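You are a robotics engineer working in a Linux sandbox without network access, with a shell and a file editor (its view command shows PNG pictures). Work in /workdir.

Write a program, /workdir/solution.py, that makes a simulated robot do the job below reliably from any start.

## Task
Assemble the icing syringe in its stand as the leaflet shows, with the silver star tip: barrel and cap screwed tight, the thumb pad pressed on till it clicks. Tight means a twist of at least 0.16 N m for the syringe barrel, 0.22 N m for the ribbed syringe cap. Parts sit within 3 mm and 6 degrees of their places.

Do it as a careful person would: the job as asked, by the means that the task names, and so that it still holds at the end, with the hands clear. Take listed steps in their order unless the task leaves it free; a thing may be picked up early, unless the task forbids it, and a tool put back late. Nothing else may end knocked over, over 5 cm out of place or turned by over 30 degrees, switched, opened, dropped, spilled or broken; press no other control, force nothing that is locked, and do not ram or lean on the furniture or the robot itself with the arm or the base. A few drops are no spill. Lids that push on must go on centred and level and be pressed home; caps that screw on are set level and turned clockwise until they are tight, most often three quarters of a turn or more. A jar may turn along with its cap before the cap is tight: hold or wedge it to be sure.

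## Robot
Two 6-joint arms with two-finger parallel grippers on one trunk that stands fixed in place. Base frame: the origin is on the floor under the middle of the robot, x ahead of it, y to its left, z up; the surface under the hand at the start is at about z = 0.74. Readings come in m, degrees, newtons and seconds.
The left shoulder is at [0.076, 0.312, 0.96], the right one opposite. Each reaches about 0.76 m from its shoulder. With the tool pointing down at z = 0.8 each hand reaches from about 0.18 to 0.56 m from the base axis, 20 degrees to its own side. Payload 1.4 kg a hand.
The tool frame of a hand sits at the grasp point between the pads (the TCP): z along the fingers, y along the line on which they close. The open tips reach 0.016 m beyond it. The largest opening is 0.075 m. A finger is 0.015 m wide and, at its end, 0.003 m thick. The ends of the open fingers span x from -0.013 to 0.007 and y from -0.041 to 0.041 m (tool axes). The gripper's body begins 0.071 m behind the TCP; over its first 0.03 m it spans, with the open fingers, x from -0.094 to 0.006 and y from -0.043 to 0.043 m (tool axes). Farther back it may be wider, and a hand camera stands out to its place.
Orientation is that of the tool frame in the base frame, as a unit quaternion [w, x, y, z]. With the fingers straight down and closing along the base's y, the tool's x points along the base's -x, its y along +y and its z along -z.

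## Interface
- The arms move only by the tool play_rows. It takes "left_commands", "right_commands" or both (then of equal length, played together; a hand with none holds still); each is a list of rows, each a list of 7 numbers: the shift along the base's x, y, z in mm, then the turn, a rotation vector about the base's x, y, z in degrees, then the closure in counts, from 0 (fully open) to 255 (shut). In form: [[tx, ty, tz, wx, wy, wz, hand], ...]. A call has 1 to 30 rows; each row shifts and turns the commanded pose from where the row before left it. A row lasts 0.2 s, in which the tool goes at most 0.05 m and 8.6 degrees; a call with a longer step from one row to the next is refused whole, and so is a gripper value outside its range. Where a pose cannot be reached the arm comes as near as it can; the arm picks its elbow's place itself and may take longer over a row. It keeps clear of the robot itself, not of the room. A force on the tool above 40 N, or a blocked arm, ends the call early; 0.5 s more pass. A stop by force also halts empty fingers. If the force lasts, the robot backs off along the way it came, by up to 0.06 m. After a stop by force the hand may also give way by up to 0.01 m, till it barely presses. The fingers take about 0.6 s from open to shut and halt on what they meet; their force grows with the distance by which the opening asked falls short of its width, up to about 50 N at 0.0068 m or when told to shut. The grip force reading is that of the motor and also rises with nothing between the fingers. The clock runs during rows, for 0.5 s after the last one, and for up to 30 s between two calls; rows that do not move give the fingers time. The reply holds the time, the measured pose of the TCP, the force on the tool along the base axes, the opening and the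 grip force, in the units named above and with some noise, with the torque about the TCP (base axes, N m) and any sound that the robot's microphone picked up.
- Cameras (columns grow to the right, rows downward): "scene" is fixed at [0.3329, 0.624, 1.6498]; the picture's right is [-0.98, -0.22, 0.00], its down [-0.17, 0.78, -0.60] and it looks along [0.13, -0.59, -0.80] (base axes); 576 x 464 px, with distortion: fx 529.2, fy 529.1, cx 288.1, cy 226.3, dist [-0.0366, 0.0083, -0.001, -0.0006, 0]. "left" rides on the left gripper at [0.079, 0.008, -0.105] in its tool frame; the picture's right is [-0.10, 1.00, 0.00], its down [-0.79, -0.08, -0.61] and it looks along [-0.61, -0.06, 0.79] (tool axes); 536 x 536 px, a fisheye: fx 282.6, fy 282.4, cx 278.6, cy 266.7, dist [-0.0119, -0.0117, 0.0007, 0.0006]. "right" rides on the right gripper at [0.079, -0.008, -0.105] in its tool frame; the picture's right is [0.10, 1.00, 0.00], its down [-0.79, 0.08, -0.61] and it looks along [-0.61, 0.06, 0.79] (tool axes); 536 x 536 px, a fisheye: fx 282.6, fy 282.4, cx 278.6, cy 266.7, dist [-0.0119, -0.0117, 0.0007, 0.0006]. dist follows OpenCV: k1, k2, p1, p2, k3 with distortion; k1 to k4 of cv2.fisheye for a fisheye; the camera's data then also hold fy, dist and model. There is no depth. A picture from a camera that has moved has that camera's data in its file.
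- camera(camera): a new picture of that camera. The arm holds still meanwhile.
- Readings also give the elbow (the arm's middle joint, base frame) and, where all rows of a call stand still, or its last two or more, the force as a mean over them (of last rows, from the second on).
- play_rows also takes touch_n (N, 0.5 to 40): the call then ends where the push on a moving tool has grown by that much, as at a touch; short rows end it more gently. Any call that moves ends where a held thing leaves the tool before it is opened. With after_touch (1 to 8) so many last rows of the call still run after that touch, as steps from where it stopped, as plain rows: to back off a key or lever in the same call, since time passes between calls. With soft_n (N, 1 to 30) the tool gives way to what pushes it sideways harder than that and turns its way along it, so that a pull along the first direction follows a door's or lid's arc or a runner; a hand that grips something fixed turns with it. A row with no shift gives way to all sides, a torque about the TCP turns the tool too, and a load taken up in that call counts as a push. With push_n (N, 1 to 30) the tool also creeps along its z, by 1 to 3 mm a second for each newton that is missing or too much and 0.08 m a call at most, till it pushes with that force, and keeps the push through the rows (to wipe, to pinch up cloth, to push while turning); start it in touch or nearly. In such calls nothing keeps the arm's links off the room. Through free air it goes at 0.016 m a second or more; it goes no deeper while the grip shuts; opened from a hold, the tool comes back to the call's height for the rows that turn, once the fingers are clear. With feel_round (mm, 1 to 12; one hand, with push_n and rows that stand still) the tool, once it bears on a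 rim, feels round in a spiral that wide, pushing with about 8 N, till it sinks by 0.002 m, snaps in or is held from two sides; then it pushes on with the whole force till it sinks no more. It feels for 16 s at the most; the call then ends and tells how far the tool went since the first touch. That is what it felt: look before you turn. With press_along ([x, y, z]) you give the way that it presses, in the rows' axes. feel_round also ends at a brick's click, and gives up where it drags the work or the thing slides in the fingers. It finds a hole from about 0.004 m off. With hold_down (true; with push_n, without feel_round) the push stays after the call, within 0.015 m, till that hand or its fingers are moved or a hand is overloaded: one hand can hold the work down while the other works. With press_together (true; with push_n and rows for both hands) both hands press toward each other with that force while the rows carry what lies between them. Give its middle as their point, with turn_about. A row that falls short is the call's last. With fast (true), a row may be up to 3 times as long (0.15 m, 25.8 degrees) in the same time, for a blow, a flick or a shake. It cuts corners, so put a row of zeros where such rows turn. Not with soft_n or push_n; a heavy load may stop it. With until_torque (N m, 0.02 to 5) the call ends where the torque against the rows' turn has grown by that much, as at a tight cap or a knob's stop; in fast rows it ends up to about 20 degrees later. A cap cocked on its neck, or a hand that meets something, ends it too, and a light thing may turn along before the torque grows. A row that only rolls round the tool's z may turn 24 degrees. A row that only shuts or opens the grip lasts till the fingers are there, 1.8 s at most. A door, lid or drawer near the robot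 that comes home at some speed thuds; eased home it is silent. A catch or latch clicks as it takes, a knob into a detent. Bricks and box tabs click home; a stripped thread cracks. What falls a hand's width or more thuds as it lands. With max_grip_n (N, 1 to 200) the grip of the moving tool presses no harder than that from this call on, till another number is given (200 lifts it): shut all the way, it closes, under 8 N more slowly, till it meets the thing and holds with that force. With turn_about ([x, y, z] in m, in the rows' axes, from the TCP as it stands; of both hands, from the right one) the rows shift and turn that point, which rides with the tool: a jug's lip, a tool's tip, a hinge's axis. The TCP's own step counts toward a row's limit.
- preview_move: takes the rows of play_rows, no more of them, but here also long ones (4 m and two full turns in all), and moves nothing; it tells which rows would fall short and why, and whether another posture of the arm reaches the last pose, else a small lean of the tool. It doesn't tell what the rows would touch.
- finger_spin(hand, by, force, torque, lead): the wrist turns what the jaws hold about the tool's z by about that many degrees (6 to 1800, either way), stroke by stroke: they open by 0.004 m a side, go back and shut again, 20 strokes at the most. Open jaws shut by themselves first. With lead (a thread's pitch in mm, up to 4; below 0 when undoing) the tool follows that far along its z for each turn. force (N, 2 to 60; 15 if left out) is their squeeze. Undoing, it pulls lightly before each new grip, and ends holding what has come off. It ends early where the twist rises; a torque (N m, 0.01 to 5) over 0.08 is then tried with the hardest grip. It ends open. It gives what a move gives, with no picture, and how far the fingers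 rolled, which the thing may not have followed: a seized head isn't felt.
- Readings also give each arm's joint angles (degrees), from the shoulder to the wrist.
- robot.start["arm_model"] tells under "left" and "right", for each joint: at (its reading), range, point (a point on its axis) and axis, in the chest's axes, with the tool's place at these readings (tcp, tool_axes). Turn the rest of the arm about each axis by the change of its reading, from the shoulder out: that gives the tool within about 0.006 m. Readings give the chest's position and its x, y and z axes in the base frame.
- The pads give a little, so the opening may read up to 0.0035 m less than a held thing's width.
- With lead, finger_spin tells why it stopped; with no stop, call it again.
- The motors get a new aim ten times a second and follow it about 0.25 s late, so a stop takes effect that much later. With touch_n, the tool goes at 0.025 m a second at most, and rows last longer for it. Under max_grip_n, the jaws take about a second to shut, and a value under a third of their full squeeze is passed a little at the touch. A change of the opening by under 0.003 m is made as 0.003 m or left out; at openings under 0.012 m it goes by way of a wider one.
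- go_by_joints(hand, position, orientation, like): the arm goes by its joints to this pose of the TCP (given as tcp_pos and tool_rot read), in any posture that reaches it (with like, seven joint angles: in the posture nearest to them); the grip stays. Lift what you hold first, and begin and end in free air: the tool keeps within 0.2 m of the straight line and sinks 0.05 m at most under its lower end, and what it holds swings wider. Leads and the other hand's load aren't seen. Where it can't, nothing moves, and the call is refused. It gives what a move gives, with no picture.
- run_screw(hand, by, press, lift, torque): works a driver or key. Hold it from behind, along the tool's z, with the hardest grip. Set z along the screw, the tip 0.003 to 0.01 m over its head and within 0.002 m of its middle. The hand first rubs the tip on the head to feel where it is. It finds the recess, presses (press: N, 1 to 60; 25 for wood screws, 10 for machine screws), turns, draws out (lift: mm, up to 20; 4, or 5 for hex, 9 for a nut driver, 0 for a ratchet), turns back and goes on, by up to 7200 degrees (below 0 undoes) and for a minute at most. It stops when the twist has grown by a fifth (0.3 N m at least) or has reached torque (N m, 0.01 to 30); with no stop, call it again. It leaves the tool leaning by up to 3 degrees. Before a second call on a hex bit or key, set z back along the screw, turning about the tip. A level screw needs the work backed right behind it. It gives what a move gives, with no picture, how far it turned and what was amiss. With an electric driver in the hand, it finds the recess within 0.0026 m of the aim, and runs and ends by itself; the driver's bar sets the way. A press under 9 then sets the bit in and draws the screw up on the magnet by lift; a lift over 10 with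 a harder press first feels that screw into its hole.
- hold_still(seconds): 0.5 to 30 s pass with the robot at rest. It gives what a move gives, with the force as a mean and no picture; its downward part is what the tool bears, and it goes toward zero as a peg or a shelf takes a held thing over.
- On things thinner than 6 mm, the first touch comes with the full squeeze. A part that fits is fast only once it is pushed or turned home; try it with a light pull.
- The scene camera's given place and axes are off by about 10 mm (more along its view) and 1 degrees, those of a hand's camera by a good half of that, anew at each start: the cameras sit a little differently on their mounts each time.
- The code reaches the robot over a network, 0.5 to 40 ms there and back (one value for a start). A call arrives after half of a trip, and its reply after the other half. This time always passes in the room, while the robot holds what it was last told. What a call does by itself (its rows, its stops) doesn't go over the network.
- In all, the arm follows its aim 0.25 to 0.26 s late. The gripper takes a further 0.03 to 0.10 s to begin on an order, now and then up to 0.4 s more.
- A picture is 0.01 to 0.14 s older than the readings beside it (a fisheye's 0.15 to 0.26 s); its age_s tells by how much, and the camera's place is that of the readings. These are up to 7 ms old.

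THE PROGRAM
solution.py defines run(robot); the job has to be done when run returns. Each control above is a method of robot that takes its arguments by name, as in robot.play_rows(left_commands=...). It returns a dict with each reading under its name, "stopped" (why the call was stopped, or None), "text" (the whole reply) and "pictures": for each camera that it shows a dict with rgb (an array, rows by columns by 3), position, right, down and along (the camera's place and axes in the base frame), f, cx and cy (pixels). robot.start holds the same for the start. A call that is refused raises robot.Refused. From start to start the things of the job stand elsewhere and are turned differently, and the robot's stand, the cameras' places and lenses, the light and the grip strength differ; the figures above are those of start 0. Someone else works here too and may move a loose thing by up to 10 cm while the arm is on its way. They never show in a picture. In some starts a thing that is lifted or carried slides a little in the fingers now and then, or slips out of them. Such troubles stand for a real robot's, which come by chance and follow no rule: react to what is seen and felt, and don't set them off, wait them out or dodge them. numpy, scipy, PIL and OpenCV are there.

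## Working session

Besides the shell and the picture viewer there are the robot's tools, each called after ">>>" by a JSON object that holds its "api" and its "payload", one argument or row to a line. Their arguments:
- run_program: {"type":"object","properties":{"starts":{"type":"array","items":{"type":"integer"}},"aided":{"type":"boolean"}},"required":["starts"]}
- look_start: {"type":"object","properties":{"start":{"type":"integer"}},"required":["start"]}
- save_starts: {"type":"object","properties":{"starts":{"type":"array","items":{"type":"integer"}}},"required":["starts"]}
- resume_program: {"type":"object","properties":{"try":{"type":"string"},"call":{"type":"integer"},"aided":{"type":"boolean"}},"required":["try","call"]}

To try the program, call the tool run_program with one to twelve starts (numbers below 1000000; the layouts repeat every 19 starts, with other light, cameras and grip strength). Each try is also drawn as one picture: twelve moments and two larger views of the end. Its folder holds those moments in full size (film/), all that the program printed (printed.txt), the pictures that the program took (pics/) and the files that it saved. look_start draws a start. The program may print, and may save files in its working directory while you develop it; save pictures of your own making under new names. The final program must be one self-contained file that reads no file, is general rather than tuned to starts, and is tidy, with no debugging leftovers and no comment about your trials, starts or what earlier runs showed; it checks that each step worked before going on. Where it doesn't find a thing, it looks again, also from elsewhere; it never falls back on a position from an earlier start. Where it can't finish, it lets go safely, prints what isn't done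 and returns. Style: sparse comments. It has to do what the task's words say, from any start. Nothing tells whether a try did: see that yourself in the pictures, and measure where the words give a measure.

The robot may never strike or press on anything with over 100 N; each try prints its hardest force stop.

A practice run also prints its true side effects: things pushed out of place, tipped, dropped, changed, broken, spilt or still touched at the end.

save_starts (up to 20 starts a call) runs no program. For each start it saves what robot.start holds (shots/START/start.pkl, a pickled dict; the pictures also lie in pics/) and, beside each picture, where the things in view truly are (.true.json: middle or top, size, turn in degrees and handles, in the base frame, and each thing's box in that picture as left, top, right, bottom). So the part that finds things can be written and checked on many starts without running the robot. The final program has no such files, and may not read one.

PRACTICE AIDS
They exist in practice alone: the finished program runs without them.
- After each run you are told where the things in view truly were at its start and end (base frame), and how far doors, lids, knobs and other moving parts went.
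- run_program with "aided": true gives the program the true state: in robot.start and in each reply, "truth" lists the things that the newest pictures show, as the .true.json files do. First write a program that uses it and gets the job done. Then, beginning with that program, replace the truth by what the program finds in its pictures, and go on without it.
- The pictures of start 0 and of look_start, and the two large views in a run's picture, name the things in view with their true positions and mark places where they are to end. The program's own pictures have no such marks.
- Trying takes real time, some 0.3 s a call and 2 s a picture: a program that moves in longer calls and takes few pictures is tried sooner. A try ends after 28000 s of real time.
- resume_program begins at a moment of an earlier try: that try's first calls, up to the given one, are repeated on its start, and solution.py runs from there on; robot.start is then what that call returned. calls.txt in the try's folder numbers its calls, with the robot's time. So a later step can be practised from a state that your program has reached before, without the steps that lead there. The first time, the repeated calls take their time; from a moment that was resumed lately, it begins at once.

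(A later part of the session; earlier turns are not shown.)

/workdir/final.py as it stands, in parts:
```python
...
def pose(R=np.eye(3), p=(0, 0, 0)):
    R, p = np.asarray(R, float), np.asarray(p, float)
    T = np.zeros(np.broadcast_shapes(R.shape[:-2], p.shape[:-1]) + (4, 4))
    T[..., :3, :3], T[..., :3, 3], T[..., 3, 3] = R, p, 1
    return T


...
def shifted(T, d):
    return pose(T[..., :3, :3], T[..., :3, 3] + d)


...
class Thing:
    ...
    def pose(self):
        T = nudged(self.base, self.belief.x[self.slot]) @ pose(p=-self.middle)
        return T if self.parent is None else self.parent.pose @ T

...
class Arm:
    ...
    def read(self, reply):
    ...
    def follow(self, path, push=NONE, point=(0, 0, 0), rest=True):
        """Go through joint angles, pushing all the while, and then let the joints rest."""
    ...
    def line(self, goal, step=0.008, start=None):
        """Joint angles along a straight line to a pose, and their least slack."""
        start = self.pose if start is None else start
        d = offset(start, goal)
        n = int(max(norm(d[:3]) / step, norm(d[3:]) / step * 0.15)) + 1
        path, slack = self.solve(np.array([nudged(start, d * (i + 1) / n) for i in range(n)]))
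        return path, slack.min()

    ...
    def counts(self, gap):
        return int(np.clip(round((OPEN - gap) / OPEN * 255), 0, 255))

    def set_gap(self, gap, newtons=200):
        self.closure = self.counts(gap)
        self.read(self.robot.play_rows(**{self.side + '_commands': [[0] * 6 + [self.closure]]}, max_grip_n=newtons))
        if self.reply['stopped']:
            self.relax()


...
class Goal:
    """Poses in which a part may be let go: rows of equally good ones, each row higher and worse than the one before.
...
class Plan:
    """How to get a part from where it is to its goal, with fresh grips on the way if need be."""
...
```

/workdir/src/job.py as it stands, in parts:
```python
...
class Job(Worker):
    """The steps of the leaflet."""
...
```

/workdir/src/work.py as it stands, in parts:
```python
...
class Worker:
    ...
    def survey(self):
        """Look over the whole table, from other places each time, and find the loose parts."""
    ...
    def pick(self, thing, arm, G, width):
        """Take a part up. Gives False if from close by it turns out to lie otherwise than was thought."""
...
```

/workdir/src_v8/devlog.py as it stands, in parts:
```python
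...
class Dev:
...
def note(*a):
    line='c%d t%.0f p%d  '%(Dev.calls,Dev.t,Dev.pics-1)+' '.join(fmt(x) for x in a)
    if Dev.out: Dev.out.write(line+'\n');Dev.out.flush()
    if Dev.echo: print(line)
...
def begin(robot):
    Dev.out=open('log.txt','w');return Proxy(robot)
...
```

>>> {"api": "run_program", "payload": {
  "starts": [51,52,77,111,74,91],
  "aided": true
}}

```text
start 51: the program ran to its end; ended at 464 s after 230 calls; force stops 0; side effects: none; picture: runs/060_start51/film.png
truly, at the start (base frame, m): syringe stand middle [0.502, 0.077, 0.782], turned 85.0 degrees; six-sided syringe nose middle [0.591, 0.27, 0.765], turned -168.0 degrees; collared star tip middle [0.619, 0.198, 0.749], turned -128.0 degrees; chilled buttercream roll middle [0.466, 0.479, 0.781], turned -60.0 degrees; syringe plunger middle [0.379, 0.275, 0.751], turned 79.0 degrees; winged finger grip middle [0.45, -0.058, 0.754], turned -86.0 degrees; syringe barrel middle [0.55, 0.456, 0.772], turned 139.0 degrees; ribbed syringe cap middle [0.534, -0.236, 0.758], turned -22.0 degrees; thumb pad middle [0.545, -0.314, 0.751], turned -28.0 degrees; collared plain tip middle [0.522, 0.337, 0.781], turned -90.0 degrees; syringe parts board middle [0.522, 0.1, 0.763], turned -90.0 degrees
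truly, at the end (base frame, m): syringe stand middle [0.502, 0.077, 0.782], turned 85.0 degrees; six-sided syringe nose middle [0.591, 0.27, 0.765], turned -168.0 degrees; collared star tip middle [0.619, 0.198, 0.749], turned -128.0 degrees; chilled buttercream roll middle [0.396, 0.309, 0.755], turned -92.0 degrees; syringe plunger middle [0.354, 0.231, 0.751], turned -124.0 degrees; winged finger grip middle [0.45, -0.058, 0.754], turned -86.0 degrees; syringe barrel middle [0.55, 0.456, 0.772], turned 139.0 degrees; ribbed syringe cap middle [0.534, -0.236, 0.758], turned -22.0 degrees; thumb pad middle [0.545, -0.314, 0.751], turned -28.0 degrees; collared plain tip middle [0.522, 0.337, 0.78], turned -90.0 degrees

start 52: the program ran to its end; ended at 441 s after 232 calls; force stops 0; side effects: syringe cream broken; picture: runs/060_start52/film.png
truly, at the start (base frame, m): syringe stand middle [0.533, 0.01, 0.782], turned -1.0 degrees; six-sided syringe nose middle [0.438, 0.228, 0.761], turned 60.0 degrees; collared star tip middle [0.482, 0.143, 0.776], turned -132.0 degrees; chilled buttercream roll middle [0.63, 0.347, 0.756], turned 91.0 degrees; syringe plunger middle [0.499, -0.12, 0.792], turned 22.0 degrees; winged finger grip middle [0.522, -0.203, 0.754], turned -30.0 degrees; syringe barrel middle [0.487, 0.379, 0.772], turned -46.0 degrees; ribbed syringe cap middle [0.514, -0.322, 0.758], turned 139.0 degrees; thumb pad middle [0.563, -0.396, 0.76], turned 170.0 degrees; collared plain tip middle [0.522, 0.237, 0.781], turned -90.0 degrees
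truly, at the end (base frame, m): syringe stand middle [0.533, 0.01, 0.782], turned -1.0 degrees; six-sided syringe nose middle [0.438, 0.228, 0.761], turned 60.0 degrees; collared star tip middle [0.482, 0.143, 0.776], turned -132.0 degrees; chilled buttercream roll middle [0.631, 0.346, 0.756], turned 90.0 degrees; syringe plunger middle [0.499, -0.12, 0.792], turned 22.0 degrees; winged finger grip middle [0.522, -0.203, 0.754], turned -30.0 degrees; syringe barrel middle [0.487, 0.379, 0.772], turned -46.0 degrees; ribbed syringe cap middle [0.514, -0.322, 0.758], turned 139.0 degrees; thumb pad middle [0.563, -0.396, 0.76], turned 170.0 degrees; collared plain tip middle [0.522, 0.237, 0.781], turned -90.0 degrees

start 77: the program ran to its end; ended at 439 s after 206 calls; force stops 0; side effects: none; picture: runs/060_start77/film.png
truly, at the start (base frame, m): syringe stand middle [0.507, 0.015, 0.782], turned -179.0 degrees; six-sided syringe nose middle [0.573, 0.199, 0.765], turned 12.0 degrees; collared star tip middle [0.477, 0.221, 0.776], turned 9.0 degrees; chilled buttercream roll middle [0.562, 0.369, 0.781], turned -111.0 degrees; syringe plunger middle [0.515, -0.355, 0.792], turned 176.0 degrees; winged finger grip middle [0.559, -0.204, 0.754], turned -79.0 degrees; syringe barrel middle [0.46, 0.32, 0.772], turned 109.0 degrees; ribbed syringe cap middle [0.522, -0.3, 0.758], turned -90.0 degrees; thumb pad middle [0.59, -0.324, 0.76], turned -45.0 degrees; collared plain tip middle [0.522, 0.237, 0.781], turned -90.0 degrees
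truly, at the end (base frame, m): syringe stand middle [0.507, 0.015, 0.782], turned -179.0 degrees; six-sided syringe nose middle [0.573, 0.199, 0.765], turned 12.0 degrees; collared star tip middle [0.477, 0.221, 0.776], turned 9.0 degrees; chilled buttercream roll middle [0.56, 0.313, 0.781], turned -113.0 degrees; syringe plunger middle [0.515, -0.355, 0.792], turned 176.0 degrees; winged finger grip middle [0.559, -0.204, 0.754], turned -79.0 degrees; syringe barrel middle [0.458, 0.322, 0.772], turned 116.0 degrees; ribbed syringe cap middle [0.522, -0.3, 0.758], turned -90.0 degrees; thumb pad middle [0.59, -0.324, 0.76], turned -45.0 degrees; collared plain tip middle [0.522, 0.237, 0.78], turned -90.0 degrees

start 111: the program ran to its end; ended at 281 s after 214 calls; force stops 0; side effects: none; picture: runs/060_start111/film.png
truly, at the start (base frame, m): syringe stand middle [0.608, -0.046, 0.78], turned -80.0 degrees; six-sided syringe nose middle [0.462, 0.115, 0.765], turned -138.0 degrees; collared star tip middle [0.599, 0.048, 0.766], turned -5.0 degrees; chilled buttercream roll middle [0.46, 0.241, 0.781], turned -129.0 degrees; syringe plunger middle [0.58, 0.144, 0.792], turned -56.0 degrees; winged finger grip middle [0.479, -0.241, 0.754], turned -144.0 degrees; syringe barrel middle [0.581, 0.325, 0.772], turned 5.0 degrees; ribbed syringe cap middle [0.556, -0.353, 0.758], turned -17.0 degrees; thumb pad middle [0.44, -0.339, 0.751], turned -118.0 degrees; syringe parts board middle [0.522, -0.05, 0.763], turned -90.0 degrees; collared plain tip middle [0.522, 0.187, 0.781], turned -90.0 degrees
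truly, at the end (base frame, m): syringe stand middle [0.608, -0.046, 0.78], turned -80.0 degrees; six-sided syringe nose middle [0.462, 0.115, 0.765], turned -138.0 degrees; collared star tip middle [0.599, 0.048, 0.766], turned -5.0 degrees; chilled buttercream roll middle [0.461, 0.242, 0.781], turned -131.0 degrees; syringe plunger middle [0.58, 0.144, 0.792], turned -56.0 degrees; winged finger grip middle [0.479, -0.241, 0.754], turned -144.0 degrees; syringe barrel middle [0.583, 0.325, 0.772], turned 10.0 degrees; ribbed syringe cap middle [0.556, -0.353, 0.758], turned -17.0 degrees; thumb pad middle [0.44, -0.339, 0.751], turned -118.0 degrees; collared plain tip middle [0.522, 0.187, 0.78], turned -90.0 degrees; syringe parts board middle [0.522, -0.05, 0.763], turned -90.0 degrees

start 74: the program ran to its end; ended at 423 s after 248 calls; force stops 0; side effects: syringe cream broken; picture: runs/060_start74/film.png
truly, at the start (base frame, m): syringe stand middle [0.559, 0.056, 0.78], turned -47.0 degrees; six-sided syringe nose middle [0.408, 0.12, 0.765], turned -11.0 degrees; collared star tip middle [0.392, 0.271, 0.766], turned -6.0 degrees; chilled buttercream roll middle [0.588, 0.312, 0.756], turned -90.0 degrees; syringe plunger middle [0.502, -0.193, 0.792], turned -31.0 degrees; winged finger grip middle [0.403, -0.227, 0.754], turned 103.0 degrees; syringe barrel middle [0.461, 0.378, 0.768], turned 129.0 degrees; ribbed syringe cap middle [0.539, -0.26, 0.758], turned 160.0 degrees; thumb pad middle [0.499, -0.42, 0.76], turned 73.0 degrees; collared plain tip middle [0.472, 0.187, 0.781], turned -90.0 degrees; syringe parts board middle [0.472, -0.05, 0.763], turned -90.0 degrees
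truly, at the end (base frame, m): syringe stand middle [0.559, 0.056, 0.78], turned -47.0 degrees; six-sided syringe nose middle [0.408, 0.12, 0.765], turned -11.0 degrees; collared star tip middle [0.392, 0.271, 0.766], turned -6.0 degrees; chilled buttercream roll middle [0.587, 0.311, 0.756], turned -90.0 degrees; syringe plunger middle [0.502, -0.193, 0.792], turned -31.0 degrees; winged finger grip middle [0.403, -0.227, 0.754], turned 103.0 degrees; syringe barrel middle [0.461, 0.378, 0.768], turned 129.0 degrees; ribbed syringe cap middle [0.539, -0.26, 0.758], turned 160.0 degrees; thumb pad middle [0.499, -0.42, 0.76], turned 73.0 degrees; collared plain tip middle [0.472, 0.187, 0.781], turned -90.0 degrees

start 91: the program ran to its end; ended at 450 s after 239 calls; force stops 0; side effects: syringe cream broken; picture: runs/060_start91/film.png
truly, at the start (base frame, m): syringe stand middle [0.522, 0.05, 0.782], turned -90.0 degrees; six-sided syringe nose middle [0.442, 0.283, 0.762], turned 87.0 degrees; collared star tip middle [0.406, 0.335, 0.749], turned 82.0 degrees; chilled buttercream roll middle [0.507, 0.498, 0.756], turned 179.0 degrees; syringe plunger middle [0.582, -0.053, 0.792], turned -46.0 degrees; winged finger grip middle [0.463, -0.224, 0.754], turned -30.0 degrees; syringe barrel middle [0.588, 0.361, 0.772], turned -133.0 degrees; ribbed syringe cap middle [0.581, -0.257, 0.758], turned -142.0 degrees; thumb pad middle [0.584, -0.362, 0.751], turned 75.0 degrees; collared plain tip middle [0.522, 0.287, 0.781], turned -90.0 degrees
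truly, at the end (base frame, m): syringe stand middle [0.522, 0.05, 0.782], turned -90.0 degrees; six-sided syringe nose middle [0.442, 0.283, 0.762], turned 87.0 degrees; collared star tip middle [0.406, 0.335, 0.749], turned 82.0 degrees; chilled buttercream roll middle [0.536, 0.501, 0.754], turned 180.0 degrees; syringe plunger middle [0.582, -0.053, 0.792], turned -46.0 degrees; winged finger grip middle [0.463, -0.224, 0.754], turned -30.0 degrees; syringe barrel middle [0.588, 0.361, 0.772], turned -133.0 degrees; ribbed syringe cap middle [0.581, -0.257, 0.758], turned -142.0 degrees; thumb pad middle [0.584, -0.362, 0.751], turned 75.0 degrees; collared plain tip middle [0.522, 0.287, 0.781], turned -90.0 degrees
```

```bash
cd /workdir; for d in runs/060*; do echo "== $d"; grep -E "MODE" $d/log.txt | sed 's/.*MODE//' | cut -c1-190; done; grep -h "TEXT" runs/060*/log.txt | cut -c1-120 | head -12
```

```text
== runs/060_start111
 0.03 h36 b24 28.9/2.1 30.0/0.8 28.9/1.9 30.0/1.1 | 30.0/0.7 30.0/0.0 30.0/1.2 [-0.0 -0.0 0.0 | 0.0 0.0 0.0]
 0.03 h36 b24 28.9/2.2 30.0/1.1 28.5/2.0 29.6/1.6 | 29.6/1.6 29.6/1.1 29.6/1.4 [-0.0 -0.0 0.0 | 0.0 0.0 0.0]
 0.0294 h45 b12 28.5/2.1 28.5/2.1 28.1/2.4 29.3/1.1 | 29.3/1.3 29.3/1.2 29.3/1.5 [-0.0 -0.0 0.2 | -0.0 0.1 -0.0]
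 0.0294 h45 b12 28.5/1.6 28.1/1.7 29.3/1.5 29.6/1.2 | 29.6/1.0 29.6/0.6 29.6/0.9 [-0.0 -0.0 0.1 | -0.0 0.1 -0.0]
 0.03 h36 b24 29.6/0.8 30.0/1.0 28.9/2.2 30.0/1.0 | 30.0/0.9 30.0/0.7 30.0/1.4 [-0.0 -0.0 0.0 | 0.0 -0.0 0.0]
== runs/060_start51
 0.03 h36 b24 30.1/1.2 29.8/0.0 29.8/0.1 29.8/0.0 | the roll is not where it was 29.8/0.1
 0.03 h36 b24 30.1/0.5 30.1/0.8 31.4/0.1 31.4/0.1 | 30.4/0.9 30.4/0.1 30.4/0.1 the roll is not where it was 30.4/0.1
 0.0294 h36 b24 the roll is not where it was 46.4/0.1
 0.0294 h36 b24 the roll is not where it was 46.4/0.1
 0.03 h29 b24 the roll is not where it was 46.4/0.1
== runs/060_start52
 0.03 h20 b120 30.2/1.2 28.3/1.6 28.2/1.8 28.2/2.3 | 28.2/2.0 28.2/2.1 28.2/1.7 [-0.0 -0.1 0.1 | -0.0 -0.2 -0.1]
 0.03 h20 b120 29.8/0.0 29.8/0.1 29.8/0.1 29.8/0.1 | the roll is not where it was 29.8/0.1
 0.0294 h20 b120 29.8/0.0 29.8/0.0 29.8/0.1 29.8/0.0 | the roll is not where it was 29.8/0.0
 0.0294 h20 b120 the roll is not where it was 45.8/0.1
 0.03 h34 b120 the roll is not where it was 45.8/0.0
== runs/060_start74
 0.03 h20 b120 30.0/0.8 30.2/1.2 28.5/1.7 28.3/1.4 | 28.3/2.5 28.3/2.0 28.3/2.2 [-0.1 -0.0 0.1 | 0.0 0.1 0.0]
 0.03 h20 b120 28.5/2.2 28.5/2.6 28.3/2.2 28.5/1.8 | 28.5/1.8 28.5/1.9 28.5/1.7 [-0.1 -0.1 0.2 | 0.1 0.1 -0.0]
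 0.0294 h20 b120 29.5/1.1 29.0/0.2 29.0/0.1 29.0/0.6 | the roll is not where it was 29.0/0.0
 0.0294 h20 b120 29.0/0.2 29.0/0.4 29.0/0.1 29.0/0.0 | the roll is not where it was 29.0/0.0
 0.03 h22 b119 the roll is not where it was
== runs/060_start77
 0.03 h36 b24 the roll is not where it was
 0.03 h36 b24 30.2/0.0 30.2/0.1 30.2/0.0 30.2/0.0 | the roll is not where it was 30.2/0.0
 0.0294 h44 b36 the roll is not where it was 46.3/0.0
 0.0294 h44 b36 the roll is not where it was 46.3/0.2
 0.03 h29 b24 the roll is not where it was 46.3/0.0
== runs/060_start91
 0.03 h21 b120 30.1/1.4 28.4/2.2 28.3/0.9 28.4/2.4 | 28.1/2.1 28.1/2.0 28.1/1.6 [0.0 0.0 0.0 | -0.0 -0.1 0.0]
 0.03 h21 b120 28.1/1.9 31.1/0.0 30.1/0.1 30.1/0.1 | the roll is not where it was 30.1/0.1
 0.0294 h27 b84 29.3/1.1 29.5/0.7 29.5/0.3 29.5/0.0 | the roll is not where it was 29.5/0.1
 0.0294 h12 b108 the roll is not where it was 45.6/0.1
 0.03 h34 b120 the roll is not where it was 45.6/0.0
c31 t76 p14     TEXT play_rows stopped in row 1 (left hand): the held thing left the tool; the commanded pose is now the
c35 t79 p14     TEXT play_rows stopped in row 1 (left hand): the held thing left the tool; the commanded pose is now the
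c39 t83 p14     TEXT play_rows stopped in row 1 (left hand): the held thing left the tool; the commanded pose is now the
c43 t86 p14     TEXT play_rows stopped in row 1 (left hand): the held thing left the tool; the commanded pose is now the
c76 t126 p22     TEXT play_rows stopped in row 1 (left hand): the held thing left the tool; the commanded pose is now th
c113 t170 p30     TEXT play_rows stopped in row 1 (left hand): the held thing left the tool; the commanded pose is now t
c120 t176 p30     TEXT play_rows stopped in row 1 (left hand): the held thing left the tool; the commanded pose is now t
c155 t212 p38     TEXT play_rows stopped in row 1 (left hand): the held thing left the tool; the commanded pose is now t
c162 t219 p38     TEXT play_rows stopped in row 1 (left hand): the held thing left the tool; the commanded pose is now t
c190 t251 p46     TEXT play_rows stopped in row 1 (left hand): the held thing left the tool; the commanded pose is now t
c197 t257 p46     TEXT play_rows stopped in row 1 (left hand): the held thing left the tool; the commanded pose is now t
c88 t167 p31     TEXT play_rows stopped in row 1 (left hand): the held thing left the tool; the commanded pose is now th
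```

```bash
cd /workdir
cat > x_grip4.py <<'E'
import sys,os
os.environ['OMP_NUM_THREADS']=os.environ['OPENBLAS_NUM_THREADS']='1'
sys.path[:0]=['/workdir/src']
from devlog import *
from job import *
import job,work
class Done(Exception): pass
MODES={51:'A',52:'A',111:'A',74:'A',70:'D',71:'D',93:'E',91:'E'}
def run(robot):
    mode=MODES[int(os.getcwd().split('start')[-1])]
    robot=begin(robot);w=Job(robot);w.survey();roll=w.scene['roll']
    def state(arm): return '%.1f/%.1f'%(arm.gap*1e3,arm.reply[arm.side+'_grasp_force'])+'!'*bool(arm.reply['stopped'])
    def size(): return [np.round(np.array(t['size'])*1e3).astype(int).tolist() for t in Dev.last['truth'] if 'roll' in t['name']]
    def take_hold(arm,thing):
        here=arm.pose
        for k in range(30):
            arm.set_gap(0.046);out=[]
            if mode=='A':
                arm.set_gap(0,1);out.append(state(arm))
                arm.set_gap(arm.gap-0.0005,1);out.append(state(arm))
            else:
                for g in np.arange(4,-1,-1)*0.0032+0.03:
                    arm.set_gap(g,1 if mode=='D' else 200);out.append('%.1f'%(arm.gap*1e3))
                out.append(state(arm))
            arm.follow(arm.line(shifted(here,0.01*Z),0.004)[0]);out.append(state(arm))
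            out.append([round(t['centre'][2]*1e3) for t in Dev.last['truth'] if 'roll' in t['name']])
            arm.follow(arm.line(here,0.004)[0]);out.append(state(arm))
            note('MODE',mode,*out,size())
        arm.set_gap(0.046)
        raise Done
    w.take_hold=take_hold
    arm,G,width=Plan(w.scene,roll,Goal(pose(p=[.28,-.04,.88])[None,None],0.06)).pick()
    with suppress(Done): w.pick(roll,arm,G,width)
E
cp x_grip4.py solution.py
```

```text
(no output)
```

>>> {"api": "run_program", "payload": {
  "starts": [51,52,111,74,70,71,93,91],
  "aided": true
}}

```text
start 51: the program ran to its end; ended at 293 s after 184 calls; force stops 0; side effects: syringe cream broken; picture: runs/061_start51/film.png
truly, at the start (base frame, m): syringe stand middle [0.502, 0.077, 0.782], turned 85.0 degrees; six-sided syringe nose middle [0.591, 0.27, 0.765], turned -168.0 degrees; collared star tip middle [0.619, 0.198, 0.749], turned -128.0 degrees; chilled buttercream roll middle [0.466, 0.479, 0.781], turned -60.0 degrees; syringe plunger middle [0.379, 0.275, 0.751], turned 79.0 degrees; winged finger grip middle [0.45, -0.058, 0.754], turned -86.0 degrees; syringe barrel middle [0.55, 0.456, 0.772], turned 139.0 degrees; ribbed syringe cap middle [0.534, -0.236, 0.758], turned -22.0 degrees; thumb pad middle [0.545, -0.314, 0.751], turned -28.0 degrees; collared plain tip middle [0.522, 0.337, 0.781], turned -90.0 degrees; syringe parts board middle [0.522, 0.1, 0.763], turned -90.0 degrees
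truly, at the end (base frame, m): syringe stand middle [0.502, 0.077, 0.782], turned 85.0 degrees; six-sided syringe nose middle [0.591, 0.27, 0.765], turned -168.0 degrees; collared star tip middle [0.619, 0.198, 0.749], turned -128.0 degrees; chilled buttercream roll middle [0.414, 0.479, 0.753], turned -91.0 degrees; syringe plunger middle [0.379, 0.275, 0.751], turned 79.0 degrees; winged finger grip middle [0.45, -0.058, 0.754], turned -86.0 degrees; syringe barrel middle [0.55, 0.456, 0.772], turned 139.0 degrees; ribbed syringe cap middle [0.534, -0.236, 0.758], turned -22.0 degrees; thumb pad middle [0.545, -0.314, 0.751], turned -28.0 degrees; collared plain tip middle [0.522, 0.337, 0.78], turned -90.0 degrees; syringe parts board middle [0.522, 0.1, 0.763], turned -90.0 degrees

start 52: the program ran to its end; ended at 276 s after 186 calls; force stops 0; side effects: syringe cream broken; picture: runs/061_start52/film.png
truly, at the start (base frame, m): syringe stand middle [0.533, 0.01, 0.782], turned -1.0 degrees; six-sided syringe nose middle [0.438, 0.228, 0.761], turned 60.0 degrees; collared star tip middle [0.482, 0.143, 0.776], turned -132.0 degrees; chilled buttercream roll middle [0.63, 0.347, 0.756], turned 91.0 degrees; syringe plunger middle [0.499, -0.12, 0.792], turned 22.0 degrees; winged finger grip middle [0.522, -0.203, 0.754], turned -30.0 degrees; syringe barrel middle [0.487, 0.379, 0.772], turned -46.0 degrees; ribbed syringe cap middle [0.514, -0.322, 0.758], turned 139.0 degrees; thumb pad middle [0.563, -0.396, 0.76], turned 170.0 degrees; collared plain tip middle [0.522, 0.237, 0.781], turned -90.0 degrees
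truly, at the end (base frame, m): syringe stand middle [0.533, 0.01, 0.782], turned -1.0 degrees; six-sided syringe nose middle [0.438, 0.228, 0.761], turned 60.0 degrees; collared star tip middle [0.482, 0.143, 0.776], turned -132.0 degrees; chilled buttercream roll middle [0.624, 0.345, 0.756], turned -90.0 degrees; syringe plunger middle [0.499, -0.12, 0.792], turned 22.0 degrees; winged finger grip middle [0.522, -0.203, 0.754], turned -30.0 degrees; syringe barrel middle [0.487, 0.379, 0.772], turned -46.0 degrees; ribbed syringe cap middle [0.514, -0.322, 0.758], turned 139.0 degrees; thumb pad middle [0.563, -0.396, 0.76], turned 170.0 degrees; collared plain tip middle [0.522, 0.237, 0.78], turned -90.0 degrees; syringe parts board middle [0.522, 0.0, 0.763], turned -90.0 degrees

start 111: the program ran to its end; ended at 309 s after 182 calls; force stops 0; side effects: none; picture: runs/061_start111/film.png
truly, at the start (base frame, m): syringe stand middle [0.608, -0.046, 0.78], turned -80.0 degrees; six-sided syringe nose middle [0.462, 0.115, 0.765], turned -138.0 degrees; collared star tip middle [0.599, 0.048, 0.766], turned -5.0 degrees; chilled buttercream roll middle [0.46, 0.241, 0.781], turned -129.0 degrees; syringe plunger middle [0.58, 0.144, 0.792], turned -56.0 degrees; winged finger grip middle [0.479, -0.241, 0.754], turned -144.0 degrees; syringe barrel middle [0.581, 0.325, 0.772], turned 5.0 degrees; ribbed syringe cap middle [0.556, -0.353, 0.758], turned -17.0 degrees; thumb pad middle [0.44, -0.339, 0.751], turned -118.0 degrees; syringe parts board middle [0.522, -0.05, 0.763], turned -90.0 degrees; collared plain tip middle [0.522, 0.187, 0.781], turned -90.0 degrees
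truly, at the end (base frame, m): syringe stand middle [0.608, -0.046, 0.78], turned -80.0 degrees; six-sided syringe nose middle [0.462, 0.115, 0.765], turned -138.0 degrees; collared star tip middle [0.599, 0.048, 0.766], turned -5.0 degrees; chilled buttercream roll middle [0.415, 0.242, 0.756], turned -90.0 degrees; syringe plunger middle [0.58, 0.144, 0.792], turned -56.0 degrees; winged finger grip middle [0.479, -0.241, 0.754], turned -144.0 degrees; syringe barrel middle [0.583, 0.325, 0.772], turned 10.0 degrees; ribbed syringe cap middle [0.556, -0.353, 0.758], turned -17.0 degrees; thumb pad middle [0.44, -0.339, 0.751], turned -118.0 degrees; collared plain tip middle [0.522, 0.187, 0.78], turned -90.0 degrees; syringe parts board middle [0.522, -0.05, 0.763], turned -90.0 degrees

start 74: the program ran to its end; ended at 294 s after 188 calls; force stops 0; side effects: none; picture: runs/061_start74/film.png
truly, at the start (base frame, m): syringe stand middle [0.559, 0.056, 0.78], turned -47.0 degrees; six-sided syringe nose middle [0.408, 0.12, 0.765], turned -11.0 degrees; collared star tip middle [0.392, 0.271, 0.766], turned -6.0 degrees; chilled buttercream roll middle [0.588, 0.312, 0.756], turned -90.0 degrees; syringe plunger middle [0.502, -0.193, 0.792], turned -31.0 degrees; winged finger grip middle [0.403, -0.227, 0.754], turned 103.0 degrees; syringe barrel middle [0.461, 0.378, 0.768], turned 129.0 degrees; ribbed syringe cap middle [0.539, -0.26, 0.758], turned 160.0 degrees; thumb pad middle [0.499, -0.42, 0.76], turned 73.0 degrees; collared plain tip middle [0.472, 0.187, 0.781], turned -90.0 degrees; syringe parts board middle [0.472, -0.05, 0.763], turned -90.0 degrees
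truly, at the end (base frame, m): syringe stand middle [0.559, 0.056, 0.78], turned -47.0 degrees; six-sided syringe nose middle [0.408, 0.12, 0.765], turned -11.0 degrees; collared star tip middle [0.392, 0.271, 0.766], turned -6.0 degrees; chilled buttercream roll middle [0.584, 0.311, 0.756], turned -90.0 degrees; syringe plunger middle [0.502, -0.193, 0.792], turned -31.0 degrees; winged finger grip middle [0.403, -0.227, 0.754], turned 103.0 degrees; syringe barrel middle [0.461, 0.378, 0.768], turned 129.0 degrees; ribbed syringe cap middle [0.539, -0.26, 0.758], turned 160.0 degrees; thumb pad middle [0.499, -0.42, 0.76], turned 73.0 degrees; collared plain tip middle [0.472, 0.187, 0.781], turned -90.0 degrees; syringe parts board middle [0.472, -0.05, 0.763], turned -90.0 degrees

start 70: the program ran to its end; ended at 373 s after 270 calls; force stops 0; side effects: none; picture: runs/061_start70/film.png
truly, at the start (base frame, m): syringe stand middle [0.502, 0.077, 0.782], turned 85.0 degrees; six-sided syringe nose middle [0.591, 0.27, 0.765], turned -168.0 degrees; collared star tip middle [0.619, 0.198, 0.749], turned -128.0 degrees; chilled buttercream roll middle [0.466, 0.479, 0.781], turned -60.0 degrees; syringe plunger middle [0.379, 0.275, 0.751], turned 79.0 degrees; winged finger grip middle [0.45, -0.058, 0.754], turned -86.0 degrees; syringe barrel middle [0.55, 0.456, 0.772], turned 139.0 degrees; ribbed syringe cap middle [0.534, -0.236, 0.758], turned -22.0 degrees; thumb pad middle [0.545, -0.314, 0.751], turned -28.0 degrees; collared plain tip middle [0.522, 0.337, 0.781], turned -90.0 degrees; syringe parts board middle [0.522, 0.1, 0.763], turned -90.0 degrees
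truly, at the end (base frame, m): syringe stand middle [0.502, 0.077, 0.782], turned 85.0 degrees; six-sided syringe nose middle [0.591, 0.27, 0.765], turned -168.0 degrees; collared star tip middle [0.619, 0.198, 0.749], turned -128.0 degrees; chilled buttercream roll middle [0.415, 0.492, 0.755], turned 90.0 degrees; syringe plunger middle [0.379, 0.275, 0.751], turned 79.0 degrees; winged finger grip middle [0.45, -0.058, 0.754], turned -86.0 degrees; syringe barrel middle [0.55, 0.456, 0.772], turned 139.0 degrees; ribbed syringe cap middle [0.534, -0.236, 0.758], turned -22.0 degrees; thumb pad middle [0.545, -0.314, 0.751], turned -28.0 degrees; collared plain tip middle [0.522, 0.337, 0.78], turned -90.0 degrees; syringe parts board middle [0.522, 0.1, 0.763], turned -90.0 degrees

start 71: the program ran to its end; ended at 372 s after 277 calls; force stops 0; side effects: syringe cream broken; picture: runs/061_start71/film.png
truly, at the start (base frame, m): syringe stand middle [0.533, 0.01, 0.782], turned -1.0 degrees; six-sided syringe nose middle [0.438, 0.228, 0.761], turned 60.0 degrees; collared star tip middle [0.482, 0.143, 0.776], turned -132.0 degrees; chilled buttercream roll middle [0.63, 0.347, 0.756], turned 91.0 degrees; syringe plunger middle [0.499, -0.12, 0.792], turned 22.0 degrees; winged finger grip middle [0.522, -0.203, 0.754], turned -30.0 degrees; syringe barrel middle [0.487, 0.379, 0.772], turned -46.0 degrees; ribbed syringe cap middle [0.514, -0.322, 0.758], turned 139.0 degrees; thumb pad middle [0.563, -0.396, 0.76], turned 170.0 degrees; collared plain tip middle [0.522, 0.237, 0.781], turned -90.0 degrees
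truly, at the end (base frame, m): syringe stand middle [0.533, 0.01, 0.782], turned -1.0 degrees; six-sided syringe nose middle [0.438, 0.228, 0.761], turned 60.0 degrees; collared star tip middle [0.482, 0.143, 0.776], turned -132.0 degrees; chilled buttercream roll middle [0.627, 0.346, 0.756], turned 90.0 degrees; syringe plunger middle [0.499, -0.12, 0.792], turned 22.0 degrees; winged finger grip middle [0.522, -0.203, 0.754], turned -30.0 degrees; syringe barrel middle [0.487, 0.379, 0.772], turned -46.0 degrees; ribbed syringe cap middle [0.514, -0.322, 0.758], turned 139.0 degrees; thumb pad middle [0.563, -0.396, 0.76], turned 170.0 degrees; collared plain tip middle [0.522, 0.237, 0.78], turned -90.0 degrees; syringe parts board middle [0.522, 0.0, 0.763], turned -90.0 degrees

start 93: the program ran to its end; ended at 369 s after 273 calls; force stops 0; side effects: syringe cream broken; picture: runs/061_start93/film.png
truly, at the start (base frame, m): syringe stand middle [0.559, 0.056, 0.78], turned -47.0 degrees; six-sided syringe nose middle [0.408, 0.12, 0.765], turned -11.0 degrees; collared star tip middle [0.392, 0.271, 0.766], turned -6.0 degrees; chilled buttercream roll middle [0.588, 0.312, 0.756], turned -90.0 degrees; syringe plunger middle [0.502, -0.193, 0.792], turned -31.0 degrees; winged finger grip middle [0.403, -0.227, 0.754], turned 103.0 degrees; syringe barrel middle [0.461, 0.378, 0.768], turned 129.0 degrees; ribbed syringe cap middle [0.539, -0.26, 0.758], turned 160.0 degrees; thumb pad middle [0.499, -0.42, 0.76], turned 73.0 degrees; collared plain tip middle [0.472, 0.187, 0.781], turned -90.0 degrees; syringe parts board middle [0.472, -0.05, 0.763], turned -90.0 degrees
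truly, at the end (base frame, m): syringe stand middle [0.559, 0.056, 0.78], turned -47.0 degrees; six-sided syringe nose middle [0.408, 0.12, 0.765], turned -11.0 degrees; chilled buttercream roll middle [0.587, 0.312, 0.756], turned -90.0 degrees; syringe plunger middle [0.502, -0.193, 0.792], turned -31.0 degrees; winged finger grip middle [0.403, -0.227, 0.754], turned 103.0 degrees; syringe barrel middle [0.461, 0.378, 0.768], turned 129.0 degrees; ribbed syringe cap middle [0.539, -0.26, 0.758], turned 160.0 degrees; thumb pad middle [0.499, -0.42, 0.76], turned 73.0 degrees; collared plain tip middle [0.472, 0.187, 0.781], turned -90.0 degrees; syringe parts board middle [0.472, -0.05, 0.763], turned -90.0 degrees

start 91: the program ran to its end; ended at 366 s after 273 calls; force stops 0; side effects: syringe cream broken; picture: runs/061_start91/film.png
truly, at the start (base frame, m): syringe stand middle [0.522, 0.05, 0.782], turned -90.0 degrees; six-sided syringe nose middle [0.442, 0.283, 0.762], turned 87.0 degrees; collared star tip middle [0.406, 0.335, 0.749], turned 82.0 degrees; chilled buttercream roll middle [0.507, 0.498, 0.756], turned 179.0 degrees; syringe plunger middle [0.582, -0.053, 0.792], turned -46.0 degrees; winged finger grip middle [0.463, -0.224, 0.754], turned -30.0 degrees; syringe barrel middle [0.588, 0.361, 0.772], turned -133.0 degrees; ribbed syringe cap middle [0.581, -0.257, 0.758], turned -142.0 degrees; thumb pad middle [0.584, -0.362, 0.751], turned 75.0 degrees; collared plain tip middle [0.522, 0.287, 0.781], turned -90.0 degrees
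truly, at the end (base frame, m): syringe stand middle [0.522, 0.05, 0.782], turned -90.0 degrees; six-sided syringe nose middle [0.442, 0.283, 0.762], turned 87.0 degrees; collared star tip middle [0.406, 0.335, 0.749], turned 82.0 degrees; chilled buttercream roll middle [0.506, 0.501, 0.754], turned 179.0 degrees; syringe plunger middle [0.582, -0.053, 0.792], turned -46.0 degrees; winged finger grip middle [0.463, -0.224, 0.754], turned -30.0 degrees; syringe barrel middle [0.588, 0.361, 0.772], turned -133.0 degrees; ribbed syringe cap middle [0.581, -0.257, 0.758], turned -142.0 degrees; thumb pad middle [0.584, -0.362, 0.751], turned 75.0 degrees; collared plain tip middle [0.522, 0.287, 0.781], turned -90.0 degrees; syringe parts board middle [0.522, 0.05, 0.763], turned -90.0 degrees
```

```bash
cd /workdir
for s in 51 52 111 74; do echo "== $s"; grep -E "MODE" runs/061_start$s/log.txt | sed 's/.*MODE A//; s/\[\[32, 32, 62\]\]//' | head -$([ $s = 74 ] && echo 30 || echo 12) | cut -c1-70; done
```

```text
== 51
 30.1/0.3 30.1/0.6 30.1/1.1 [791] 30.4/1.2 
 26.9/8.1 30.7/0.5 26.2/0.0 [781] 26.2/0.0 
 25.3/0.3 25.3/1.3 25.6/0.6 [790] 25.3/1.1 
 24.6/1.7 25.0/1.4 24.6/1.7 [790] 24.6/1.2 
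 24.0/1.7 24.0/1.6 24.0/1.0 [790] 24.0/1.6 
 24.3/1.2 24.3/1.0 24.3/1.6 [790] 24.3/1.3 
 21.8/4.3 21.8/4.4 21.8/4.1 [790] 21.8/4.2 
 24.0/1.8 24.0/1.6 24.0/1.5 [789] 24.0/1.5 
 24.3/2.2 24.6/2.1 24.3/1.6 [792] 24.6/2.1 
 24.6/1.9 24.6/1.4 25.0/2.3 [791] 24.6/1.1 
 25.0/2.1 25.0/0.4 25.0/1.6 [791] 25.0/1.5 
 24.0/1.3 24.0/1.3 24.0/0.6 [791] 24.0/1.2 
== 52
 30.2/1.1 30.2/0.8 30.2/0.4 [762] 30.2/0.7 
 30.3/1.0 30.3/1.2 29.5/1.0 [756] 29.5/1.1 
 29.6/0.7 29.6/0.8 29.6/1.1 [758] 29.6/1.4 
 26.7/3.1 26.7/3.8 26.7/4.0 [760] 26.8/3.2 
 27.9/6.3 27.3/2.9 27.3/2.7 [757] 27.4/3.0 
 28.5/10.8 27.0/3.1 27.0/2.9 [757] 27.0/3.6 
 26.9/2.6 27.0/3.7 27.0/3.5 [756] 27.0/3.5 
 30.2/1.1 30.2/1.0 30.2/1.0 [757] 30.2/1.3 
 30.4/1.2 30.4/1.7 30.4/1.2 [758] 30.4/1.8 
 30.6/1.4 30.6/0.3 30.6/0.8 [758] 30.6/1.3 
 29.8/0.9 29.8/1.3 29.8/0.9 [758] 29.9/0.9 
 30.0/0.8 30.0/1.0 30.0/0.7 [758] 30.0/0.9 
== 111
 30.0/1.0 30.0/1.0 30.0/0.9 [788] 30.0/1.0 
 30.4/0.7 30.4/1.5 30.4/0.6 [788] 30.4/0.9 
 30.4/0.8 30.4/0.6 30.4/0.9 [788] 30.4/0.6 
 29.6/1.1 29.6/1.1 29.6/1.4 [789] 29.6/1.5 
 30.0/1.4 30.0/0.8 30.0/1.3 [787] 30.0/0.9 
 30.0/0.7 30.0/1.1 30.0/1.0 [789] 30.0/0.7 
 30.0/0.7 30.4/1.1 30.4/0.7 [788] 30.4/0.6 
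 30.4/0.4 30.4/0.7 30.4/0.8 [788] 30.4/0.8 
 29.6/1.2 29.6/1.8 29.6/0.8 [790] 29.6/1.3 
 30.8/0.1 30.0/0.1 30.0/0.7 [781] 30.0/0.0 
 27.3/1.5 27.3/1.4 27.3/0.9 [787] 27.3/1.5 
 27.3/6.7 26.1/2.7 26.1/2.8 [787] 26.1/2.6 
== 74
 30.2/0.5 30.2/1.6 30.2/1.5 [764] 30.2/1.0 
 30.2/0.4 30.5/1.6 30.5/1.0 [763] 30.2/0.9 
 30.5/0.9 30.5/0.8 30.7/2.2 [762] 30.5/0.8 
 30.0/1.5 29.7/1.0 29.7/1.1 [767] 30.0/2.8 
 30.2/0.6 30.0/1.2 30.0/1.2 [768] 30.2/1.1 
 28.5/1.9 28.5/1.5 28.5/2.1 [765] 28.5/1.9 
 30.0/1.9 30.0/2.5 30.0/2.2 [765] 30.0/1.3 
 30.0/1.8 30.0/1.7 30.0/1.0 [768] 30.0/0.8 
 30.2/1.1 30.2/0.7 30.2/0.8 [764] 30.2/1.7 
 28.5/1.4 28.5/1.4 28.5/1.7 [765] 28.8/1.6 
 30.0/1.8 30.0/1.5 30.0/1.4 [767] 30.0/1.1 
 30.2/1.2 30.0/1.5 30.0/1.2 [764] 30.0/1.3 
 30.2/1.5 30.2/1.3 30.2/1.1 [760] 30.5/2.2 
 29.5/1.1 29.7/1.5 29.7/1.2 [762] 29.7/1.9 
 30.0/0.7 30.0/1.1 30.0/0.8 [764] 30.0/1.1 
 30.2/1.5 30.2/1.1 30.2/2.4 [764] 30.2/0.6 
 30.5/1.7 30.5/1.8 30.5/1.2 [765] 30.5/1.7 
 29.7/1.2 29.7/1.3 29.7/1.0 [764] 29.7/0.9 
 31.0/0.8 31.0/1.1 31.0/0.9 [765] 31.0/1.9 
 31.2/0.5 31.2/1.1 31.2/0.8 [765] 31.2/1.4 
 30.5/1.5 30.5/0.4 30.7/2.4 [763] 30.5/1.8 
 29.7/1.3 29.7/1.1 29.7/1.0 [767] 29.7/2.0 
 31.0/1.0 31.0/1.3 31.0/1.7 [764] 31.0/1.0 
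 31.2/0.6 31.2/1.0 31.2/1.4 [765] 31.2/1.3 
 30.5/1.0 30.5/0.7 30.5/1.6 [764] 30.5/0.6 
 29.7/0.8 29.7/1.1 29.7/0.9 [764] 29.7/1.5 
 30.0/1.4 30.0/0.6 30.0/0.3 [765] 30.0/1.0 
 31.2/1.1 31.0/0.4 31.0/1.1 [764] 31.0/0.7 
 30.2/0.3 30.2/0.7 29.5/1.0 [763] 29.5/1.4 
 30.7/1.0 30.7/0.8 31.0/1.4 [765] 30.7/1.2 
```

```bash
cd /workdir; for s in 70 71 93 91; do echo "== $s"; grep -E "MODE" runs/061_start$s/log.txt | sed 's/.*MODE .//; s/\[\[32, 32, 62\]\]//' | head -9 | cut -c1-85; done
```

```text
== 70
 42.0 38.0 35.0 31.4 30.4 30.4/1.2 30.4/0.7 [790] 30.4/0.6 
 42.4 39.3 36.5 32.5 28.7 28.7/1.8 28.7/2.1 [790] 28.7/1.5 
 41.6 37.6 37.6 31.5 31.0 31.0/0.0 28.3/1.7 [790] 28.3/2.3 
 42.4 38.4 35.5 31.4 28.7 28.7/1.4 28.7/1.7 [790] 28.7/1.9 
 42.8 39.7 35.7 31.7 29.1 29.1/4.9 28.3/1.9 [789] 28.3/1.5 
 43.3 40.3 36.3 32.3 28.7 28.7/1.5 28.7/1.6 [790] 28.7/2.5 
 41.6 37.6 37.2 31.4 30.4 30.4/0.1 30.4/0.7 [781] 30.4/0.0 
 42.4 38.4 34.4 34.4 28.1 28.1/0.6 28.3/0.8 [791] 28.3/0.2 
 43.3 39.3 36.3 32.3 28.3 28.3/0.6 28.3/0.3 [790] 28.3/0.0 
== 71
 42.0 38.0 35.0 31.2 30.6 30.6/2.1 30.8/1.2 [765] 30.8/0.9 
 42.9 38.9 34.9 31.9 30.2 30.2/1.4 30.2/0.6 [760] 30.2/1.4 
 43.1 39.1 35.1 31.4 30.7 30.7/1.4 30.6/1.9 [761] 30.7/2.1 
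 42.7 38.7 34.7 33.8 30.0 30.0/0.9 30.1/1.9 [760] 30.2/2.5 
 43.1 39.1 35.1 31.3 30.5 30.5/1.3 30.5/0.8 [760] 30.5/0.9 
 41.6 38.6 37.6 31.5 29.8 29.8/0.9 29.8/0.4 [760] 29.9/0.9 
 41.9 37.9 36.9 32.9 29.3 29.3/2.0 29.2/1.2 [763] 29.2/1.7 
 42.2 38.2 34.2 31.3 28.6 28.6/1.2 28.6/0.9 [760] 28.6/1.5 
 42.6 38.6 37.7 31.7 30.4 30.4/0.1 30.5/0.9 [759] 30.5/1.0 
== 93
 43.0 40.0 36.0 33.0 28.5 28.5/2.1 28.5/1.5 [765] 28.5/2.2 
 42.4 39.4 36.4 33.4 28.3 28.3/2.1 28.3/1.6 [764] 28.3/1.7 
 43.3 39.3 36.3 33.3 31.2 31.2/0.1 30.4/1.6 [756] 31.0/0.2 
 43.0 40.0 36.0 33.0 30.1 30.1/0.0 30.1/0.1 [756] 30.1/0.2 
 43.0 40.0 36.2 33.1 30.1 30.1/0.1 30.1/0.2 [756] 30.1/0.0 
 43.0 40.0 36.2 33.1 30.1 30.1/0.0 30.1/0.1 [756] 30.1/0.0 
 43.0 40.0 36.2 33.1 30.1 30.1/0.0 30.1/0.1 [756] 30.1/0.1 
 43.0 40.0 36.2 33.1 30.1 30.1/0.0 30.1/0.0 [756] 30.1/0.2 
 43.0 40.0 36.2 33.1 30.1 30.1/0.2 30.1/0.0 [756] 30.1/0.0 
== 91
 43.0 40.0 36.0 33.0 30.1 30.1/0.0 30.1/0.8 [756] 30.1/0.9 
 43.1 40.0 36.1 33.0 28.4 28.4/1.7 28.3/1.7 [763] 28.4/1.9 
 43.4 39.3 36.4 33.5 28.3 28.3/1.9 28.3/2.2 [762] 28.4/1.9 
 43.4 39.3 36.4 33.5 28.4 28.4/2.1 28.3/1.8 [763] 28.4/2.3 
 43.4 39.3 36.4 33.5 28.3 28.3/1.5 28.3/1.6 [761] 28.4/1.8 
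 43.3 39.3 36.3 33.5 28.3 28.3/1.8 28.3/1.8 [763] 28.3/2.4 
 43.3 39.3 36.3 33.3 28.3 28.3/2.0 28.3/1.5 [764] 28.3/2.3 
 43.4 39.3 36.4 33.5 31.2 31.2/0.0 30.4/0.1 [756] 30.4/0.2 
 43.4 39.3 36.4 33.5 30.4 30.4/0.0 30.4/0.0 [756] 30.4/0.1 
```

```bash
cd /workdir; grep -E "MODE" runs/061_start52/log.txt | sed 's/.*MODE A//; s/\[\[32, 32, 62\]\]//' | tail -18 | cut -c1-70; echo; grep -E "MODE" runs/061_start111/log.txt | sed 's/.*MODE A//; s/\[\[32, 32, 62\]\]//' | sed -n 13,18p | cut -c1-70;  echo; grep -E "MODE" runs/061_start71/log.txt | sed 's/.*MODE D//; s/\[\[32, 32, 62\]\]//' | sed -n 10,22p | cut -c1-70
cat > x_grip5.py <<'E'
import sys,os
os.environ['OMP_NUM_THREADS']=os.environ['OPENBLAS_NUM_THREADS']='1'
sys.path[:0]=['/workdir/src']
from devlog import *
from job import *
import job,work
class Done(Exception): pass
MODES={52:'F',74:'F',71:'G',93:'G',91:'I',90:'I',109:'J',112:'J'}
def run(robot):
    mode=MODES[int(os.getcwd().split('start')[-1])]
    robot=begin(robot);w=Job(robot);w.survey();roll=w.scene['roll']
    def state(arm): return '%.1f/%.1f'%(arm.gap*1e3,arm.reply[arm.side+'_grasp_force'])+'!'*bool(arm.reply['stopped'])
    def rows(arm,gaps,limit=200):
        arm.closure=arm.counts(gaps[-1])
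        arm.read(arm.robot.play_rows(**{arm.side+'_commands':[[0,0,0.2*(-1)**i,0,0,0,arm.counts(g)] for i,g in enumerate(gaps)]},max_grip_n=limit))
    def take_hold(arm,thing):
        out=[]
        for k in range(40):
            arm.set_gap(0.046)
            if mode=='F': arm.set_gap(0.0295)
            if mode=='G': arm.set_gap(0.037);arm.set_gap(0.0295)
            if mode=='I': rows(arm,[0.0295,0.0295])
            if mode=='J': rows(arm,np.r_[np.linspace(0.045,0.0295,27),0.0295])
            out.append(state(arm))
        note('MODE',mode,*out)
        arm.set_gap(0.046)
        raise Done
    w.take_hold=take_hold
    arm,G,width=Plan(w.scene,roll,Goal(pose(p=[.28,-.04,.88])[None,None],0.06)).pick()
    with suppress(Done): w.pick(roll,arm,G,width)
E
cp x_grip5.py solution.py
```

```text
 31.3/0.8 31.3/1.4 31.2/0.2 [756] 31.2/0.0 
 28.6/0.8 28.6/1.4 28.6/1.5 [759] 28.6/2.0 
 30.8/0.9 30.8/0.6 30.8/1.6 [760] 30.8/0.6 
 30.0/1.0 30.0/0.7 29.9/1.1 [758] 30.0/0.9 
 31.1/1.3 31.1/0.5 31.1/1.2 [756] 31.1/1.2 
 30.3/1.4 30.3/1.2 29.9/0.2 [756] 29.9/0.0 
 27.0/1.2 27.0/1.3 27.0/0.9 [761] 27.0/1.1 
 27.3/1.4 27.3/1.5 27.2/0.7 [759] 27.3/0.8 
 27.6/1.0 27.6/0.6 27.6/1.6 [759] 27.6/2.0 
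 27.6/0.6 27.7/1.0 27.7/1.3 [763] 27.7/1.4 
 27.9/1.3 27.9/1.1 27.9/1.5 [759] 27.9/1.0 
 27.0/1.2 27.0/0.9 27.0/0.9 [759] 27.0/1.1 
 28.2/0.4 28.2/0.4 28.2/1.0 [756] 28.2/0.7 
 27.4/1.5 27.4/0.5 27.4/0.8 [758] 27.4/1.2 
 26.7/1.3 26.7/1.5 26.7/1.3 [760] 26.7/1.3 
 26.9/1.5 26.8/0.9 26.8/1.1 [758] 26.8/1.4 
 26.9/1.0 26.9/1.1 27.0/0.8 [757] 27.0/1.0 
 28.1/0.5 28.1/0.8 28.1/0.3 [759] 28.1/1.0 

 27.3/1.4 27.3/1.0 27.3/1.3 [788] 27.3/1.6 
 0.0/39.2 0.0/38.3 0.0/38.7 [756] 0.0/38.7 
 0.0/0.8 0.0/0.9 0.0/1.0 [756] 0.0/0.6 
 0.0/0.1 0.0/0.1 0.0/0.0 [756] 0.0/0.2 
 0.0/32.4 0.0/32.7 0.0/33.0 [756] 0.0/32.7 
 0.0/0.1 0.0/0.0 0.0/0.1 [756] 0.0/0.0 

 41.5 38.5 34.5 31.6 29.9 29.9/1.2 29.9/0.8 [761] 29.9/1.8 
 42.0 38.0 35.0 32.0 29.2 29.2/1.3 29.2/1.5 [761] 29.2/1.1 
 42.2 38.2 34.2 33.7 31.3 31.3/0.7 30.4/0.6 [756] 30.4/0.8 
 41.4 37.4 36.4 32.4 28.7 28.7/1.5 28.7/1.1 [756] 28.7/1.6 
 41.7 37.7 34.7 30.8 30.0 30.0/0.2 30.2/0.8 [757] 30.2/1.4 
 42.2 38.2 35.2 31.4 28.6 28.6/1.8 28.6/2.0 [758] 28.7/1.9 
 42.7 38.7 35.7 31.7 28.9 28.9/1.8 28.9/1.3 [759] 28.9/1.4 
 42.9 38.9 34.9 31.2 26.4 26.4/31.9 29.8/0.0 [756] 29.8/0.1 
 41.8 37.8 34.8 33.8 29.8 29.8/0.0 29.8/0.1 [756] 29.8/0.1 
 41.8 37.8 34.8 31.8 28.0 28.0/0.1 27.9/0.6 [756] 30.3/0.0 
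 43.3 39.3 35.3 34.3 28.3 28.3/0.1 28.3/0.1 [756] 28.3/0.1 
 43.3 39.3 35.3 32.3 29.3 29.3/0.1 29.3/0.1 [756] 29.3/0.1 
 42.3 38.3 34.3 34.3 28.4 28.4/0.1 28.4/0.0 [756] 28.4/0.1 
```

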